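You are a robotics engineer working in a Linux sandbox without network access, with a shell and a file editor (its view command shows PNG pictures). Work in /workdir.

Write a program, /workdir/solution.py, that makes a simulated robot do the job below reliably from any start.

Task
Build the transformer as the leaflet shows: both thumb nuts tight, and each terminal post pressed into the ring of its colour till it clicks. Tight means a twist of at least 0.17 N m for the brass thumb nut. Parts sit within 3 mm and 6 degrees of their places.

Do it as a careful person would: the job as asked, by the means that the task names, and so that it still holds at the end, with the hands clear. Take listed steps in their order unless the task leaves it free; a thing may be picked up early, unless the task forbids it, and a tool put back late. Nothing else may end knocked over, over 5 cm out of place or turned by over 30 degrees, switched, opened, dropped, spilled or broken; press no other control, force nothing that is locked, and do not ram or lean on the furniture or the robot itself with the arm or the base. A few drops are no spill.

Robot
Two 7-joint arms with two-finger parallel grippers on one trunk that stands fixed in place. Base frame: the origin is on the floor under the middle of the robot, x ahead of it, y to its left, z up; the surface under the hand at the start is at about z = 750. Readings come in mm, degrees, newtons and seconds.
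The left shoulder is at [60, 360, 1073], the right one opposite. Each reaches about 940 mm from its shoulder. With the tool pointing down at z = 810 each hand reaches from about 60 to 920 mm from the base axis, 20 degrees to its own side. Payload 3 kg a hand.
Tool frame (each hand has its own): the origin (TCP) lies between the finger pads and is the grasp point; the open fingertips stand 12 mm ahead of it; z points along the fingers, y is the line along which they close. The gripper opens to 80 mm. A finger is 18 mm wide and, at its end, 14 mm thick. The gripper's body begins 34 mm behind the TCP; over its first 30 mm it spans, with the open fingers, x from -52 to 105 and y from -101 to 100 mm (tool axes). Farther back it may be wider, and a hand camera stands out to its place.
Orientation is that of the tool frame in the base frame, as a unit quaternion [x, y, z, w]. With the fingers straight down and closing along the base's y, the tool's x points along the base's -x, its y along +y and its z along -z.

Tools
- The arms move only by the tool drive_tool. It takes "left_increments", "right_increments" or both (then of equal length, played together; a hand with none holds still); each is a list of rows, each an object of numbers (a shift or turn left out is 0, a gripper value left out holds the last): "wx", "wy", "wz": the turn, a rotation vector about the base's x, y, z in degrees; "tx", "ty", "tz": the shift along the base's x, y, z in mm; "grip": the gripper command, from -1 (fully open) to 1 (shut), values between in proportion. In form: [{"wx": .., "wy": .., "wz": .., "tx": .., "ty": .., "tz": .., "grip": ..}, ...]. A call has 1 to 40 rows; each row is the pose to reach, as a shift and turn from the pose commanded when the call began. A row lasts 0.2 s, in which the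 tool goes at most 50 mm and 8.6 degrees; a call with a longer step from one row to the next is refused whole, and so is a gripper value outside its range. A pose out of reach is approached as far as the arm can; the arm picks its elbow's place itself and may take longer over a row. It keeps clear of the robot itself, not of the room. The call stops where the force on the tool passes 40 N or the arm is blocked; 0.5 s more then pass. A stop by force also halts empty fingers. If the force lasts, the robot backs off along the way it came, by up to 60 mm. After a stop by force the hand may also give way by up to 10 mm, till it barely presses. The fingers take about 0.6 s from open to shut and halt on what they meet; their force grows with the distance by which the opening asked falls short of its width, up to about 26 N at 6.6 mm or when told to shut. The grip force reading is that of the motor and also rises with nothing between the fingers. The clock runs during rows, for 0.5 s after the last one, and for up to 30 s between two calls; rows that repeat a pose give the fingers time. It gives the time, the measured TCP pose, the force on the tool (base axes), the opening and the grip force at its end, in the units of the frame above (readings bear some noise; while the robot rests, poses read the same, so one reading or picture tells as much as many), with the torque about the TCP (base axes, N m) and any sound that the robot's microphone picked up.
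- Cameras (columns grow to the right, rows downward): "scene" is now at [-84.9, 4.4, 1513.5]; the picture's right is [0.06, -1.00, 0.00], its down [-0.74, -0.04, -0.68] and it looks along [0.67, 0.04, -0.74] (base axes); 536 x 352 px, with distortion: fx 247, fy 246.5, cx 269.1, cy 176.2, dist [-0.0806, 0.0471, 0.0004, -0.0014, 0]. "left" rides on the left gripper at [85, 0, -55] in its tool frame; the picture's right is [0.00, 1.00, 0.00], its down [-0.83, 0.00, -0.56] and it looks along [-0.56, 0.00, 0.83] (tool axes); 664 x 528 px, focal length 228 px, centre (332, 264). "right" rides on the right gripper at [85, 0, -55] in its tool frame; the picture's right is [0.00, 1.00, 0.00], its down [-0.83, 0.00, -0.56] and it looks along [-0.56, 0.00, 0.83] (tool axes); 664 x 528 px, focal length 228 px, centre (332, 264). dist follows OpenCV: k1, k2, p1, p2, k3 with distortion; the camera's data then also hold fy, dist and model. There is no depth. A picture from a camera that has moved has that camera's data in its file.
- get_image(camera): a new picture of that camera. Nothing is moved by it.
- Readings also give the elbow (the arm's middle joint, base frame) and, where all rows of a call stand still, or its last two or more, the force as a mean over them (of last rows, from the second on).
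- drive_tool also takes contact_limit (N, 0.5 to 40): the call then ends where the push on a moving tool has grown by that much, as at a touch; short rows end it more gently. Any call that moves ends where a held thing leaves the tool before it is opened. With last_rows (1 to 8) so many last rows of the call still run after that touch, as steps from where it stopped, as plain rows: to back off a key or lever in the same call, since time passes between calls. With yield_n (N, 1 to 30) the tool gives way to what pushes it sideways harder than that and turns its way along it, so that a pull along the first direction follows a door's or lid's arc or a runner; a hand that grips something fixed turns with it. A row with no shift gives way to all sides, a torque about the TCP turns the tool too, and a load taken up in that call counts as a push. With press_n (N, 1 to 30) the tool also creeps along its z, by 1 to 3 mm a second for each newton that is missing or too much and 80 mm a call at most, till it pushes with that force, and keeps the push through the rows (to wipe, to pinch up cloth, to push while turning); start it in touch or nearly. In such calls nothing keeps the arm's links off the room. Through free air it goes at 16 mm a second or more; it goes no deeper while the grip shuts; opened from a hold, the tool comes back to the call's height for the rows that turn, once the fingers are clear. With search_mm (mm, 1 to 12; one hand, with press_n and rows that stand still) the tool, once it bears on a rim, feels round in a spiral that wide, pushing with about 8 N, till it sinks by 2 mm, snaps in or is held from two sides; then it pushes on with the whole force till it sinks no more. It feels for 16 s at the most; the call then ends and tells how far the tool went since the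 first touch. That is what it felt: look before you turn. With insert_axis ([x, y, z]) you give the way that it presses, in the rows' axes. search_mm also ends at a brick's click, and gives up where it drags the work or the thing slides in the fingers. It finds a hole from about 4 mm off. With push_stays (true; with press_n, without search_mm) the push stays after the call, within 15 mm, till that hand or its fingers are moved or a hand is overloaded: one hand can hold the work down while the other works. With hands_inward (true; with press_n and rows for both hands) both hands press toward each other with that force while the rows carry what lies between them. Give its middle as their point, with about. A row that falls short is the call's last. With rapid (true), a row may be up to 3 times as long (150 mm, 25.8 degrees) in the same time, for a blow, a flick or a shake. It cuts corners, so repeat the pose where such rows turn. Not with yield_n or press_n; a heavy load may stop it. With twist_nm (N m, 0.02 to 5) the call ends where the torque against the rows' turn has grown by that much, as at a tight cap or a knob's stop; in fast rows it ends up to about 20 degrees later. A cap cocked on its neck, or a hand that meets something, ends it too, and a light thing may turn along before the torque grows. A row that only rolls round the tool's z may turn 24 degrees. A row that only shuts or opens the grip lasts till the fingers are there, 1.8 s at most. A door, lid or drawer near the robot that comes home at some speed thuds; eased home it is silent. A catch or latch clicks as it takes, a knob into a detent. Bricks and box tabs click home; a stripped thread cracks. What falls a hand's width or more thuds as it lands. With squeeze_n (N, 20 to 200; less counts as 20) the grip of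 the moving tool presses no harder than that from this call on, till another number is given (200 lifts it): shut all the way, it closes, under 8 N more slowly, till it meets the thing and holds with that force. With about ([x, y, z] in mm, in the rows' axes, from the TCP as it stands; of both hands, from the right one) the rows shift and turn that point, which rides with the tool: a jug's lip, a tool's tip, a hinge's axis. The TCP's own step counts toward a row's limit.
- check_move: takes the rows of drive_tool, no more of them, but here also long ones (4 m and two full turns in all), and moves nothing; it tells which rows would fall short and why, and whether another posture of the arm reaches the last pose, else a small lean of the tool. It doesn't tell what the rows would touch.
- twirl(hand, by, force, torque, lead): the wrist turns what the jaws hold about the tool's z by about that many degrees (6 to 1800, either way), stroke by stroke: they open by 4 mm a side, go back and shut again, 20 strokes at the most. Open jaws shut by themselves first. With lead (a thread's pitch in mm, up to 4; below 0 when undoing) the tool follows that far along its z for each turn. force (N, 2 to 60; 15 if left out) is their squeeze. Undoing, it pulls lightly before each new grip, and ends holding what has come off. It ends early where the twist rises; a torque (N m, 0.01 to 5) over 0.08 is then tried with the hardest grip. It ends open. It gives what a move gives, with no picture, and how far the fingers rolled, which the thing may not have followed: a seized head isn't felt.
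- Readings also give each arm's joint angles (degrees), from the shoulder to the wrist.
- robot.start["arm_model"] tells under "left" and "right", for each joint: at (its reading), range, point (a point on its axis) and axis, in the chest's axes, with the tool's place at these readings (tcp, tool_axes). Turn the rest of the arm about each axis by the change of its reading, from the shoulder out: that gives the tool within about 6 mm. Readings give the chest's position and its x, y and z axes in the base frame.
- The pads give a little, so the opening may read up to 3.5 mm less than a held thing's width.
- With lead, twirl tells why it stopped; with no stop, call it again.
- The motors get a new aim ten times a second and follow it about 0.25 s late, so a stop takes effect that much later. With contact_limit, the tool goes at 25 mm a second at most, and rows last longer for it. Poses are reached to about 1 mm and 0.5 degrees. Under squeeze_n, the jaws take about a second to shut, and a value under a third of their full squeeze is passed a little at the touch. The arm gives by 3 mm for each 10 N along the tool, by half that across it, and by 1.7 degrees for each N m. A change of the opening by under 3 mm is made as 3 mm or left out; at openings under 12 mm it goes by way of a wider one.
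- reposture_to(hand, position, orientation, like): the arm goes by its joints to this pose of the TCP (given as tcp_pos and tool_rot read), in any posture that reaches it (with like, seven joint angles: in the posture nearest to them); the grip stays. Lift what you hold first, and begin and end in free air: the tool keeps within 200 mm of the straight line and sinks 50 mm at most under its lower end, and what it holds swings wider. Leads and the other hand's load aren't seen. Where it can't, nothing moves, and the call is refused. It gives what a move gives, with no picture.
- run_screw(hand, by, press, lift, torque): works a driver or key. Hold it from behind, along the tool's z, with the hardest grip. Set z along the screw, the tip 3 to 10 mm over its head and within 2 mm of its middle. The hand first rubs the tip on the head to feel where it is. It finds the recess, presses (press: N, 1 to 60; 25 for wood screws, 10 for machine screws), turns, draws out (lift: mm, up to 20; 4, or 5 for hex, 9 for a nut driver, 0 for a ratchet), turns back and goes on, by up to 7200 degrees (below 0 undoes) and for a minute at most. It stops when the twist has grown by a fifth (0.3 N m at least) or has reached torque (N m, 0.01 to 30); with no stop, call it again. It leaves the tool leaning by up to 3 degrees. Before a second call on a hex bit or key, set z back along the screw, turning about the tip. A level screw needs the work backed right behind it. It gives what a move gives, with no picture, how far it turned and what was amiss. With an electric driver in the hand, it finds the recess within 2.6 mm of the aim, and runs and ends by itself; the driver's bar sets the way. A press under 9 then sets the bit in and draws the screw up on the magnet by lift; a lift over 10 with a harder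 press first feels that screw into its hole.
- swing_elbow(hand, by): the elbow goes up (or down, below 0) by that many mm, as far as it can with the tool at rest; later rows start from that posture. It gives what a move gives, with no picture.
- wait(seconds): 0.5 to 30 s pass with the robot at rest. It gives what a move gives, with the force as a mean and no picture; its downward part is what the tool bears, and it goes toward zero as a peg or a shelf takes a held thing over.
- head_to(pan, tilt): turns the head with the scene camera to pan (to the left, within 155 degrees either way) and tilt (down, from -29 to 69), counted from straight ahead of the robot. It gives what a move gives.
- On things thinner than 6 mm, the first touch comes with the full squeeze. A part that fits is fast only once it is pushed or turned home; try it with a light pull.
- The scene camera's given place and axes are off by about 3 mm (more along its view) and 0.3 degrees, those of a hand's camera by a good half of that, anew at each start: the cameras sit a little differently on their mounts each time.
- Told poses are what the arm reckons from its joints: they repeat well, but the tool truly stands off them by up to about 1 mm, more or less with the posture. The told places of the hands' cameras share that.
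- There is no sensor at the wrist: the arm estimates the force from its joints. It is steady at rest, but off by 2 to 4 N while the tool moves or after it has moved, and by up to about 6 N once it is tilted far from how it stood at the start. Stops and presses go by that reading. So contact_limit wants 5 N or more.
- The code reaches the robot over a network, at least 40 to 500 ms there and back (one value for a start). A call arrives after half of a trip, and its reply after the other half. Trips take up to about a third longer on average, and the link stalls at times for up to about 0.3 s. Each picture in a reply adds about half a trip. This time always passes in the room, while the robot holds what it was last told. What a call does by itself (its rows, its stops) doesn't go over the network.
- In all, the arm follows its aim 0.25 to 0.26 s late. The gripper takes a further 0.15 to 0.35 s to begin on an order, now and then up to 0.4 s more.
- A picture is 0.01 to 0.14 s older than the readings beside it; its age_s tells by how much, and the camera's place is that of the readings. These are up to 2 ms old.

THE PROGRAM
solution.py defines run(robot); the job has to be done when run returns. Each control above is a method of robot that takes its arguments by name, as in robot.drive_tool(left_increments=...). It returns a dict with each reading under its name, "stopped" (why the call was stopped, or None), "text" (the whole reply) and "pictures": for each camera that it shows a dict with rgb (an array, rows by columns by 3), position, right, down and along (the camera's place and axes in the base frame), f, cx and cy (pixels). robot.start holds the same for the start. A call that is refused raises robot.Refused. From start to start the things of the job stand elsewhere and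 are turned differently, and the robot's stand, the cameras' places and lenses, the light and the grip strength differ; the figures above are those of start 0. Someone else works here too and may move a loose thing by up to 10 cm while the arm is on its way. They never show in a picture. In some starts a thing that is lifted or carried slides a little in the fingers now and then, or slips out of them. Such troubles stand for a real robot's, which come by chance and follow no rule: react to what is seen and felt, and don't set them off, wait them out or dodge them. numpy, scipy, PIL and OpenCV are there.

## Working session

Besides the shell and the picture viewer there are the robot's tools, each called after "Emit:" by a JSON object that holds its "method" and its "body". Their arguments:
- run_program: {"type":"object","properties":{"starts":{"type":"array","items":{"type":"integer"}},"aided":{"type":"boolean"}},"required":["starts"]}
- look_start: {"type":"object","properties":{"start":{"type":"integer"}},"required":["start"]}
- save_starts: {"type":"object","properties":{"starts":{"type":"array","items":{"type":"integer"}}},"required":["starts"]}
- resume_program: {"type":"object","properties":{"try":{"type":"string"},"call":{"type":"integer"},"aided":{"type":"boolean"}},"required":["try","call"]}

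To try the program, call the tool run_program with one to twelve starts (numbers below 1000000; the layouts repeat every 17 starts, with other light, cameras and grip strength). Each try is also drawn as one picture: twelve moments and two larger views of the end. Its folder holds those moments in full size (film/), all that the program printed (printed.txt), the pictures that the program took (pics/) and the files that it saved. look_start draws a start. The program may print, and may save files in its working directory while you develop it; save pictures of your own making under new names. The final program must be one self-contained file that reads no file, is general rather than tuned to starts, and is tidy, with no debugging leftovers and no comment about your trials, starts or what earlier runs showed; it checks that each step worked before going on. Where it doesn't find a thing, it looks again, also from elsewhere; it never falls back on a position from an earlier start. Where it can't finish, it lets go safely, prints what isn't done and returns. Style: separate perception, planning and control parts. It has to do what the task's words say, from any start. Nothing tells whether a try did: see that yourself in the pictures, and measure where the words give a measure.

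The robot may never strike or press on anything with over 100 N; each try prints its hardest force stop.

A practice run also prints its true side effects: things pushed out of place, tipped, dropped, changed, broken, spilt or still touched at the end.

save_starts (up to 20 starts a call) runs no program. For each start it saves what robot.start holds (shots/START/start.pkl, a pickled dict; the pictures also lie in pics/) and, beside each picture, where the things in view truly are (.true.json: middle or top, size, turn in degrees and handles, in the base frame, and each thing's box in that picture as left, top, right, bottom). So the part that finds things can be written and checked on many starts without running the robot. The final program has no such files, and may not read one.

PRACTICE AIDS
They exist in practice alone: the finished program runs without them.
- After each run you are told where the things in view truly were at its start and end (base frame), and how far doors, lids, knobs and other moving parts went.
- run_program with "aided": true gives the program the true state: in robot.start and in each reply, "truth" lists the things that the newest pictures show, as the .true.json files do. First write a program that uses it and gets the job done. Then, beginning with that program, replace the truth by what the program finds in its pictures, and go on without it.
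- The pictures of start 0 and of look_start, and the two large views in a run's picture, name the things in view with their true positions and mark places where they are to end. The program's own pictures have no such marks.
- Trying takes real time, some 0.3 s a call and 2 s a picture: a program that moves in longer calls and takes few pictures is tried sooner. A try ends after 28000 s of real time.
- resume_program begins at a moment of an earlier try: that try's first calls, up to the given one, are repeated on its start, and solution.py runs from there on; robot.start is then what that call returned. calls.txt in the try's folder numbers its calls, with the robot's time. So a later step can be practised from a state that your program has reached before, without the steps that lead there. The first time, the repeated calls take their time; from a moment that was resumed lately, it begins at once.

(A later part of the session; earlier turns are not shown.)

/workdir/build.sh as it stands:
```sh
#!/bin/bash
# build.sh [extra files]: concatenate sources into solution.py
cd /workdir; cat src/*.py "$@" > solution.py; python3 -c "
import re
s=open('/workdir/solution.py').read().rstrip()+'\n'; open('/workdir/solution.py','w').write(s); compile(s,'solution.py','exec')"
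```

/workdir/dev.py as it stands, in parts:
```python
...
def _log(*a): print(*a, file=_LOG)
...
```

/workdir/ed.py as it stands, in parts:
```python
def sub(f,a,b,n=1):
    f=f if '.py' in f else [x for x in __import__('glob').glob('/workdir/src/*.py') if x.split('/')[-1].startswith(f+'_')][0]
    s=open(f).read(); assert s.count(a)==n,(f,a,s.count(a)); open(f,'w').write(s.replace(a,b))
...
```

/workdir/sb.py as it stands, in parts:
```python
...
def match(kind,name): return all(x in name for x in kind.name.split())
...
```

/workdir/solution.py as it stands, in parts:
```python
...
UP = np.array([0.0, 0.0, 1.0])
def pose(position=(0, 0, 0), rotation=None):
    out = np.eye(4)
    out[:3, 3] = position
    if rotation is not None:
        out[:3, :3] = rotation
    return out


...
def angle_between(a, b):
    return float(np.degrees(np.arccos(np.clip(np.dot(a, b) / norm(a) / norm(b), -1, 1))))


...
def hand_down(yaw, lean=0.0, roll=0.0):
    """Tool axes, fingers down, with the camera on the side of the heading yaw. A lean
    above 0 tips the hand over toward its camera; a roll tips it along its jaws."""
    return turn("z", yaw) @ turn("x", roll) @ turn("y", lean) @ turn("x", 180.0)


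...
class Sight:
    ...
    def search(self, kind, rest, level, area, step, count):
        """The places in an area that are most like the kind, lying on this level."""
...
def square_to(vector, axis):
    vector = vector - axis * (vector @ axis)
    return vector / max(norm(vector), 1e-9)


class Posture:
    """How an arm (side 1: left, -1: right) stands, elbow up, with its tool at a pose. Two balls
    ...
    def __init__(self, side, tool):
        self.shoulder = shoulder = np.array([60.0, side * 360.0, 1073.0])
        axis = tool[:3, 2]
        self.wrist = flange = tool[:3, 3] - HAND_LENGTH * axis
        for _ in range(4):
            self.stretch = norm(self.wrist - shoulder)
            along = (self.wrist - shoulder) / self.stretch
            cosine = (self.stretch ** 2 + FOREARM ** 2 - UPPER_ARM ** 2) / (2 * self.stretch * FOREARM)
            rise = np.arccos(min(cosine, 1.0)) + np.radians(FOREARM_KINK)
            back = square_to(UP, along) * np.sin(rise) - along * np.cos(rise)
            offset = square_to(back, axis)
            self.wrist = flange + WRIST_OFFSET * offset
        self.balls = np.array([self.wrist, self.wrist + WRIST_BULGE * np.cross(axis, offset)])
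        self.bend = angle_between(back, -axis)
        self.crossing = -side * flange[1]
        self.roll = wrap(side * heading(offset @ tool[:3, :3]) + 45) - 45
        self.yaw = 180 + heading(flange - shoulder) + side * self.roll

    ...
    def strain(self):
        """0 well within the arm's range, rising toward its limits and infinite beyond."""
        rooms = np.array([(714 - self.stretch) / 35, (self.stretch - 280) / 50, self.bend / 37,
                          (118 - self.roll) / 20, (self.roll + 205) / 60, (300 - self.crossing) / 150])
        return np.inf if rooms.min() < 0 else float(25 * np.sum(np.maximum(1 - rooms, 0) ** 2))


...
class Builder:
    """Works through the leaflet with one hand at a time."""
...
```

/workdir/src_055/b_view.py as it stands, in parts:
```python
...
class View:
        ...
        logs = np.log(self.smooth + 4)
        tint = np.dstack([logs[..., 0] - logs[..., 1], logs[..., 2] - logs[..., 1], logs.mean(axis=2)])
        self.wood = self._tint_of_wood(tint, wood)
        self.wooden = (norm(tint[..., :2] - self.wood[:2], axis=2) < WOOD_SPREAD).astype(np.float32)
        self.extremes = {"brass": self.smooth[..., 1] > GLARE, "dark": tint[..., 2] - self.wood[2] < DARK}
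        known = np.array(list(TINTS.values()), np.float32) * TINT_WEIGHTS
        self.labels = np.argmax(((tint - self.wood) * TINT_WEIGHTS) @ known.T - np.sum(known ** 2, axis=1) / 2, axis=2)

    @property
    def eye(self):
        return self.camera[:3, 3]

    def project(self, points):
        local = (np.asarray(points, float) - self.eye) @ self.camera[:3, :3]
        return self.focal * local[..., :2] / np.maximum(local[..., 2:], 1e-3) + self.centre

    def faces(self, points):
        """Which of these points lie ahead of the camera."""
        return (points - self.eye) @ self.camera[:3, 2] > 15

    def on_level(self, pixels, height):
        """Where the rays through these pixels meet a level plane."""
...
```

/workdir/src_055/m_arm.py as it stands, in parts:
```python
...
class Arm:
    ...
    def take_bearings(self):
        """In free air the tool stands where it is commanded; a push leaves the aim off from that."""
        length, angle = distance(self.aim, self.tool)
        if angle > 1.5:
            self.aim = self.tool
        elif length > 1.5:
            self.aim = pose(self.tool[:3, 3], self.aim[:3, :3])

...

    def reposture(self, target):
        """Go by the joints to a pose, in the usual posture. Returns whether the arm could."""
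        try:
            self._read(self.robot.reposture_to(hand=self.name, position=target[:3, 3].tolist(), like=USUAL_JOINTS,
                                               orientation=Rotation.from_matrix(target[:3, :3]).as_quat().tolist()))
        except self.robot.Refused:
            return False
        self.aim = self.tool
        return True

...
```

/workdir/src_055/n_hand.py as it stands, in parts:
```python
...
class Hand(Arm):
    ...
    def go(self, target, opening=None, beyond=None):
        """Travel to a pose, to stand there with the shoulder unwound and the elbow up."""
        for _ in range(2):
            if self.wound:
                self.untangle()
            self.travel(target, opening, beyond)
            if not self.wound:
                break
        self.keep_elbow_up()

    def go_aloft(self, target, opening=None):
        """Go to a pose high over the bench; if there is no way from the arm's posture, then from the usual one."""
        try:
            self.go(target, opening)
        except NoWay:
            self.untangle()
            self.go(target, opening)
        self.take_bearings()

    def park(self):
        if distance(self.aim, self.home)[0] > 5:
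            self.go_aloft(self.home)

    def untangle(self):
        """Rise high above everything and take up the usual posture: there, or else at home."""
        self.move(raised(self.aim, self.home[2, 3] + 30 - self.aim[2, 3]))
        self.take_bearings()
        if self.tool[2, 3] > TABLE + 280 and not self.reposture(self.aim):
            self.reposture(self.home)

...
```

```bash
cd /workdir; cat ed.py; python3 - <<'E'
from ed import *
sub('g','''            back = square_to(UP, along) * np.sin(rise) - along * np.cos(rise)
''','''            back = square_to(UP, along) * np.sin(rise) - along * np.cos(rise)
''')
sub('g','''        self.bend = angle_between(back, -axis)
''','''        self.bend = angle_between(back, -axis)
        self.twist = angle_between(square_to(axis, back), square_to(-along, back))
''')
sub('g','''        return np.inf if rooms.min() < 0 else float(25 * np.sum(np.maximum(1 - rooms, 0) ** 2))
''','''        twisting = (max(self.twist - 140, 0) / 3) ** 2
        return np.inf if rooms.min() < 0 else float(25 * np.sum(np.maximum(1 - rooms, 0) ** 2)) + twisting
''')
E
./build.sh; cat > t94.py <<'E'
import re,glob
from solution import *
rows=[]
for f in sorted(glob.glob('runs/04[5-9]_*/log.txt')+glob.glob('runs/05[0-9]_*/log.txt')):
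    L=open(f).read().split('\n')
    for i,l in enumerate(L):
        m=re.match(r'TAKE (\w+) (.*?) \[(.*?)\] (\S+) yaw(\S+) l(\S+) s(\S+) r(\S+)',l)
        if not m: continue
        side=1 if m[1]=='left' else -1
        p=np.array(m[3].split(),float); h,yaw,lean,sk,ro=map(float,m.groups()[3:])
        J=None
        for x in L[i+1:i+16]:
            if x.startswith(('ADV','TROUBLE','TAKE')): break
            if x.startswith(' settled'): 
                tool=pose(p+(0,0,15),hand_down(h+yaw+sk,lean,ro)); P=Posture(side,tool)
                rows.append((P.twist,P.bend,J[4],J[5],J[0],f[5:18],m[2],lean)); break
            k=re.search(r' J (-?\d+) (-?\d+) (-?\d+) (-?\d+) (-?\d+) (-?\d+) (-?\d+)',x)
            if k: J=list(map(int,k.groups()))
print(len(rows))
a=np.array([r[:5] for r in rows])
for lo in range(0,180,15):
    s=(a[:,0]>=lo)&(a[:,0]<lo+15)
    if s.any(): print(lo,s.sum(),'|J5| min/med/max',np.percentile(abs(a[s,2]),[0,50,100]),'|J1|max',abs(a[s,4]).max())
for r in sorted(rows)[::-1][:30]: print('%.0f bend %.0f J5 %d J6 %d J1 %d %s %s %s'%r)
E
OMP_NUM_THREADS=1 python3 t94.py
```

```text
def sub(f,a,b,n=1):
    f=f if '.py' in f else [x for x in __import__('glob').glob('/workdir/src/*.py') if x.split('/')[-1].startswith(f+'_')][0]
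    s=open(f).read(); assert s.count(a)==n,(f,a,s.count(a)); open(f,'w').write(s.replace(a,b))
def cut(f,a,b,new):
    "replace from a up to (not including) b; b=None: to the end"
    f=f if '.py' in f else [x for x in __import__('glob').glob('/workdir/src/*.py') if x.split('/')[-1].startswith(f+'_')][0]
    s=open(f).read(); assert s.count(a)==1,(f,a,s.count(a)); i=s.index(a); j=len(s) if b is None else s.index(b,i+1); open(f,'w').write(s[:i]+new+s[j:])
2023
0 1413 |J5| min/med/max [ 0. 13. 67.] |J1|max 114.0
15 116 |J5| min/med/max [ 0. 26. 54.] |J1|max 61.0
30 78 |J5| min/med/max [ 6. 39. 68.] |J1|max 61.0
45 62 |J5| min/med/max [16. 48. 81.] |J1|max 62.0
60 63 |J5| min/med/max [15. 65. 89.] |J1|max 70.0
75 68 |J5| min/med/max [ 39.   78.5 114. ] |J1|max 83.0
90 73 |J5| min/med/max [ 43.  96. 113.] |J1|max 70.0
105 65 |J5| min/med/max [ 49. 112. 122.] |J1|max 81.0
120 44 |J5| min/med/max [ 43.  127.5 141. ] |J1|max 60.0
135 14 |J5| min/med/max [135. 139. 148.] |J1|max 38.0
150 9 |J5| min/med/max [158. 163. 164.] |J1|max 50.0
165 18 |J5| min/med/max [163. 164. 164.] |J1|max 116.0
179 bend 32 J5 164 J6 43 J1 101 059_start1838 black post -50.0
177 bend 32 J5 164 J6 44 J1 106 049_start1787 black post -50.0
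176 bend 24 J5 -163 J6 28 J1 4 049_start1789 blue post -50.0
174 bend 33 J5 163 J6 47 J1 116 045_start1770 black post -50.0
174 bend 32 J5 -163 J6 37 J1 -10 045_start1766 green post -50.0
174 bend 30 J5 164 J6 38 J1 94 047_start1778 black post -50.0
173 bend 29 J5 -164 J6 35 J1 -52 056_start1824 blue post -50.0
173 bend 29 J5 -164 J6 35 J1 -46 053_start1807 blue post -50.0
173 bend 29 J5 -164 J6 36 J1 -58 046_start1773 blue post -50.0
172 bend 32 J5 -163 J6 36 J1 -2 052_start1800 green post -50.0
171 bend 29 J5 -163 J6 36 J1 -56 049_start1790 blue post -50.0
171 bend 30 J5 164 J6 39 J1 92 049_start1795 black post -50.0
168 bend 33 J5 -164 J6 37 J1 -10 056_start1817 green post -50.0
168 bend 37 J5 163 J6 40 J1 43 056_start1814 green post -50.0
167 bend 33 J5 -164 J6 37 J1 -6 046_start1783 green post -50.0
166 bend 37 J5 163 J6 42 J1 56 052_start1797 red post -50.0
166 bend 36 J5 -164 J6 43 J1 -40 056_start1825 red post -50.0
165 bend 37 J5 -164 J6 42 J1 -34 049_start1791 red post -50.0
165 bend 37 J5 -164 J6 43 J1 -40 053_start1808 red post -50.0
165 bend 33 J5 -164 J6 35 J1 8 057_start1834 green post -50.0
164 bend 37 J5 162 J6 42 J1 50 052_start1797 green post -50.0
164 bend 37 J5 -164 J6 39 J1 -16 046_start1774 red post -50.0
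163 bend 37 J5 164 J6 38 J1 22 046_start1780 green post -50.0
163 bend 37 J5 163 J6 39 J1 25 045_start1763 green post -50.0
160 bend 37 J5 163 J6 39 J1 32 045_start1763 red post -50.0
160 bend 37 J5 160 J6 35 J1 13 046_start1777 blue post -50.0
157 bend 32 J5 158 J6 32 J1 25 049_start1793 yellow post -50.0
149 bend 36 J5 146 J6 34 J1 4 057_start1834 blue post -50.0
147 bend 36 J5 148 J6 32 J1 -3 052_start1800 blue post -50.0
145 bend 36 J5 147 J6 33 J1 -4 056_start1817 blue post -50.0
```

```bash
cd /workdir; python3 - <<'E'
from ed import *
sub('g','''        twisting = (max(self.twist - 140, 0) / 3) ** 2
        return np.inf if rooms.min() < 0 else float(25 * np.sum(np.maximum(1 - rooms, 0) ** 2)) + twisting
''','''        twisting = (max(self.forearm_twist - 145, 0) / 2.5) ** 2
        return np.inf if rooms.min() < 0 else float(25 * np.sum(np.maximum(1 - rooms, 0) ** 2) + twisting)
''')
sub('g','self.twist = ','self.forearm_twist = ')
sub('n','''            if self.wound:
                self.untangle()
''','''            if self.wound:
                self.untangle(in_place=True)
''')
sub('n','''    def untangle(self):
        """Rise high above everything and take up the usual posture: there, or else at home."""
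''','''    def untangle(self, in_place=False):
        """Rise high above everything and take up the usual posture: there, if asked and possible, or else at home."""
''')
sub('n','''TABLE + 280 and not self.reposture(self.aim):''','''TABLE + 280 and not (in_place and self.reposture(self.aim)):''')
sub('n','''                break
        self.take_bearings()

    def height_over''','''                break
        self.take_bearings()
        if self.cramped:
            self.untangle()

    def height_over''')
sub('m','''    def reposture(self, target):''','''    @property
    def cramped(self):
        """Whether the forearm is twisted to the end of its range."""
        return abs(self.joints[4]) > 158

    def reposture(self, target):''')
E
sed -i 's/P.twist/P.forearm_twist/' t94.py; ./build.sh; python3 lint.py | cut -c1-200; diff -r src src_055; python3 -c "print([(s,s%17) for s in (1838,1787,1789,1766,1824,1800,1814,1825,1797,1763)])"; ./build.sh dev.py
```

```text
undefined set()
unused names set()
unused attrs set()
foreign attrs ['Refused', 'T', 'accumulate', 'all', 'any', 'append', 'argmax', 'as_euler', 'as_matrix', 'as_quat', 'as_rotvec', 'astype', 'check_move', 'drive_tool', 'fromkeys', 'get', 'get_image', 'g
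long lines 0 lines 2458
diff -r src/g_body.py src_055/g_body.py
33d32
<         self.forearm_twist = angle_between(square_to(axis, back), square_to(-along, back))
48,49c47
<         twisting = (max(self.forearm_twist - 145, 0) / 2.5) ** 2
<         return np.inf if rooms.min() < 0 else float(25 * np.sum(np.maximum(1 - rooms, 0) ** 2) + twisting)
---
>         return np.inf if rooms.min() < 0 else float(25 * np.sum(np.maximum(1 - rooms, 0) ** 2))
diff -r src/m_arm.py src_055/m_arm.py
156,160d155
<     @property
<     def cramped(self):
<         """Whether the forearm is twisted to the end of its range."""
<         return abs(self.joints[4]) > 158
< 
diff -r src/n_hand.py src_055/n_hand.py
36c36
<                 self.untangle(in_place=True)
---
>                 self.untangle()
55,56c55,56
<     def untangle(self, in_place=False):
<         """Rise high above everything and take up the usual posture: there, if asked and possible, or else at home."""
---
>     def untangle(self):
>         """Rise high above everything and take up the usual posture: there, or else at home."""
59c59
<         if self.tool[2, 3] > TABLE + 280 and not (in_place and self.reposture(self.aim)):
---
>         if self.tool[2, 3] > TABLE + 280 and not self.reposture(self.aim):
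179,180d178
<         if self.cramped:
<             self.untangle()
[(1838, 2), (1787, 2), (1789, 4), (1766, 15), (1824, 5), (1800, 15), (1814, 12), (1825, 6), (1797, 12), (1763, 12)]
```

```bash
cd /workdir; cat rs.py | cut -c1-220; python3 rs.py 059_start1838 444; cat > override.py <<'E'

_bi2 = Builder.__init__
def _bi3(b, robot):
    _bi2(b, robot)
    for h in b.hands.values(): h.aim = h.tool
    b.doubt = b.hands[1].tool[:3, 3]
    _log('RESUMED', b.hands[1].joints, b.hands[1].tool)
Builder.__init__ = _bi3
E
./build.sh dev.py resume.py override.py; wc -c solution.py
```

```text
# rs.py RUN n : writes resume.py for the state at ADVANCE after #n (n>0: at picture n); prints the call number to resume at
import sys,pickle,zlib,base64,re
run,n=sys.argv[1],int(sys.argv[2])
S,bare=pickle.load(open(f'/workdir/runs/{run}/states.pkl','rb'))
st=S[-n] if -n in S else S[n]
open('/workdir/resume.py','w').write('\nRESUME = %r\n'%base64.b64encode(zlib.compress(pickle.dumps((n,st,bare)))).decode())
log=open(f'/workdir/runs/{run}/log.txt').read()
t=[m.group(2) for m in re.finditer(r'#(\d+) t(\d+)',log) if int(m.group(1))<=n][-1]; print('time',t)
print([l for l in open(f'/workdir/runs/{run}/calls.txt') if re.search(rf'\b{t}\.\d|\b{int(t)-1}\.[5-9]',l)][:6])
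time 1037
['443 1036.8 s drive_tool\n', '444 1036.8 s get_image\n', '445 1037.9 s check_move\n']
170209 solution.py
```

Emit:
{"method": "resume_program", "body": {"try": "058_start1838", "call": 464}}

```text
start 1838: the program ran to its end; ended at 1322 s after 171 calls; force stops 0; side effects: none; picture: runs/060_start1838/film.png
truly, at the start (base frame, mm): transformer core middle [645.0, 17.0, 820.0], turned -97.0 degrees; green spacer middle [523.0, 65.0, 755.0], turned -45.0 degrees; green spacer middle [464.0, 261.0, 755.0], turned -53.0 degrees; bare copper coil middle [640.0, 342.0, 762.0], turned 124.0 degrees; bare copper coil middle [882.0, 284.0, 762.0], turned 31.0 degrees; green spacer middle [671.0, 426.0, 755.0], turned 68.0 degrees; green spacer middle [704.0, 191.0, 755.0], turned -73.0 degrees; taped coil middle [532.0, 367.0, 760.0], turned 128.0 degrees; taped coil middle [529.0, 161.0, 760.0], turned 56.0 degrees; core yoke middle [752.0, 31.0, 758.0], turned -89.0 degrees; porcelain sleeve middle [604.0, 179.0, 757.0], turned 94.0 degrees; porcelain sleeve middle [465.0, -43.0, 757.0], turned -96.0 degrees; terminal board middle [728.0, -230.0, 766.0], turned -90.0 degrees; brass thumb nut middle [794.0, -350.0, 757.0], turned 99.0 degrees; brass thumb nut middle [484.0, -237.0, 757.0], turned -104.0 degrees; green terminal post middle [743.0, -94.0, 757.0], turned -170.0 degrees
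truly, at the end (base frame, mm): transformer core middle [645.0, 17.0, 820.0], turned -98.0 degrees; green spacer middle [641.0, -17.0, 783.0], turned -8.0 degrees; green spacer middle [641.0, -17.0, 817.0], turned -8.0 degrees; bare copper coil middle [650.0, 52.0, 800.0], turned 173.0 degrees; bare copper coil middle [640.0, -18.0, 800.0], turned -98.0 degrees; green spacer middle [650.0, 51.0, 817.0], turned 83.0 degrees; green spacer middle [650.0, 51.0, 783.0], turned 172.0 degrees; taped coil middle [641.0, -18.0, 832.0], turned -98.0 degrees; taped coil middle [650.0, 52.0, 832.0], turned 83.0 degrees; core yoke middle [646.0, 17.0, 853.0], turned -97.0 degrees; porcelain sleeve middle [656.0, 92.0, 868.0], turned -153.0 degrees; porcelain sleeve middle [636.0, -59.0, 868.0], turned 17.0 degrees; terminal board middle [646.0, 17.0, 879.0], turned -97.0 degrees; brass thumb nut middle [655.0, 92.0, 890.0], turned 174.0 degrees; brass thumb nut middle [635.0, -59.0, 890.0], turned -59.0 degrees; green terminal post middle [643.0, -5.0, 888.0], turned -84.0 degrees
The transformer is built: both nuts are tight and all five posts have clicked home.
```

```bash
cd /workdir; head -40 runs/060_start1838/log.txt | cut -c1-210; grep -c TROUBLE runs/060_start1838/log.txt; grep 'TAKE\|DOWN' runs/060_start1838/log.txt | cut -c1-120; ./build.sh dev.py; rm override.py
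```

```text
RESUMED [ -55.4   68.5   64.6  134.9 -156.4   24.9  -97.2] [[  0.5  -0.7   0.5 512.7]
 [ -0.5  -0.7  -0.5 101.9]
 [  0.8   0.   -0.6 821.5]
 [  0.    0.    0.    1. ]]
CLEAR [512.7 101.9 821.5]
  #445 t1056 l 1r  [512.8 101.9 821.4] F [-1.6  1.3  0.6] op 28.6 J -55 69 65 135 -156 25 -97 
  #446 t1057 l 6r  [512.9 102.  876.7] F [-0.8  1.3 -0.1] op 28.6 J -58 61 71 138 -148 22 -98 
  #447 check left hand would fall short: row 9, 10, 11, 12, 13, 14, 15, 16, 17, 18, 19, 20 (row 9: joint 5, 6 at its end (1 is at the shoulder); short by 1.0 mm and 4.0 degrees; another posture of the arm reach
  #448 check left hand would fall short: row 9, 10, 11, 12, 13, 14, 15, 16, 17, 18, 19, 20, 21, 22, 23 (row 9: joint 5, 6 at its end (1 is at the shoulder); short by 5.0 mm and 7.0 degrees; another posture of t
  #449 check left hand would fall short: row 8, 9, 10, 11, 12, 13, 14, 15, 16, 17, 18, 19, 20, 21, 22 (row 8: joint 5, 6 at its end (1 is at the shoulder); short by 16.0 mm and 5.0 degrees; another posture of t
  #450 check left hand would fall short: row 9, 10, 11, 12, 13, 14, 15, 16, 17, 18, 19, 20, 21 (row 9: joint 5, 6 at its end (1 is at the shoulder); short by 1.0 mm and 4.0 degrees; another posture of the arm r
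  #451 check left hand would fall short: row 8, 9, 10, 11, 12, 13, 14, 15, 16, 17, 18, 19, 20, 21, 22, 23, 24, 25, 26 (row 8: joint 5, 6 at its end (1 is at the shoulder); short by 16.0 mm and 5.0 degrees; anot
TROUBLE the left arm has no clear way
  #452 t1061 l 6r  [ 513.3  102.6 1099.9] F [ 1.1  0.9 -0.6] op 28.6 J -112 8 126 130 -121 -21 -83 
  #453 t1066 l reposture_to {'position': [470.0, 520.0, 1070.0], 'like': [0.0, 10.0, 0.0, 120.0, 0.0, 60.0, -45.0], 'orientation': [6.123233995736766e-17, 1.0, 6.123233995736766e-17, 3.749399456654644e-33]} [ 4
  #455 t1072 l 22r  [472.8 102.5 959.9] F [-0.4  2.5  1.6] op 79.4 J 1 -1 31 138 1 43 31 
  #456 image left
 block
 follow rack 120 True q0.69 [ 635.4 -242.   750. ] 99.4 rest0
 review missing [] 
ADVANCE after #456 the black post
  #458 t1078 l 23r  [ 469.8  520.7 1069.7] F [-0.3  1.4  0.2] op 79.4 J -22 -18 1 138 0 60 -21 
TAKE right black post [515.  100.4 750. ] 150.6 yaw180 l-50.0 s0.0 r0.0 a0.0 g7.0 
  #460 t1083 r 22r  [513.  101.8 821. ] F [-1.3  4.9  1.1] op 28.7 J 86 46 -35 106 -41 41 -57 
  #461 image right
 follow black post 50 True q0.81 [514.5  99.5 750. ] 135.0 rest0
ADVANCE after #461 the black post
TAKE right black post [514.5  99.5 750. ] 135.0 yaw180 l-50.0 s0.0 r0.0 a0.0 g7.0 
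  #463 t1085 r 4r  [513.2 101.3 820.5] F [-1.1  5.4 -2.9] op 28.7 J 82 50 -31 96 -30 56 -55 
  #464 image right
 follow black post 50 True q0.84 [514.3  99.8 750. ] 134.3 rest0
  #465 t1086 r 2r  [512.5 102.2 796. ] F [-1.1  2.6  1.6] op 28.7 J 82 54 -31 94 -29 55 -55 
  #466 t1088 r 6r {'contact_limit': 14.0} [512.6 101.6 766.3] F [-0.9  4.2  1.9] op 28.7 J 81 57 -30 92 -28 54 -53 
 settled err [ 0.1 -0.2  0.2] off [0. 0. 0.]
  #467 t1089 r 1r  [512.6 101.7 766.3] F [-0.6  3.5  2.3] op 13.6 J 81 57 -30 92 -28 54 -53 
OVER x-44.0 yaw225
  #469 t1094 r 17r  [656.1  52.6 971. ] F [-1.5  0.9 -1.6] op 13.6 J 21 44 7 73 36 76 -114 
  #470 image right
 hold q0.80 [ 1.3  0.2 15.9] d[0.3 0.2 0.5] [-0. -0. -0.]
 core True q0.90 [644.7  18.1 750. ] -97.4
1
TAKE right black post [515.  100.4 750. ] 150.6 yaw180 l-50.0 s0.0 r0.0 a0.0 g7.0 
TAKE right black post [514.5  99.5 750. ] 135.0 yaw180 l-50.0 s0.0 r0.0 a0.0 g7.0 
TAKE right red post [ 707.4 -390.8  750. ] 83.6 yaw180 l-50.0 s0.0 r0.0 a0.0 g7.0 
TAKE right yellow post [ 671.4 -201.7  750. ] 56.5 yaw180 l0 s-28 r0 a0 g7 
DOWN [490.  25. 750.] 165.0
TAKE right yellow post [489.4  25.8 750. ] 164.2 yaw180 l-50.0 s0.0 r0.0 a0.0 g7.0 
TAKE right green post [737.4 -94.3 750. ] -166.4 yaw0 l-15 s0 r0 a0 g7 
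DOWN [490.   0. 750.] 165.0
TAKE right green post [490.   -1.5 750. ] 165.1 yaw180 l-50.0 s0.0 r0.0 a0.0 g7.0 
TAKE right blue post [ 792.6 -218.4  750. ] 150.0 yaw180 l-15 s0 r0 a0 g7 
DOWN [490. -25. 750.] 90.0
TAKE right blue post [492.9 -24.9 750. ] 90.3 yaw180 l-50.0 s0.0 r0.0 a0.0 g7.0 
```

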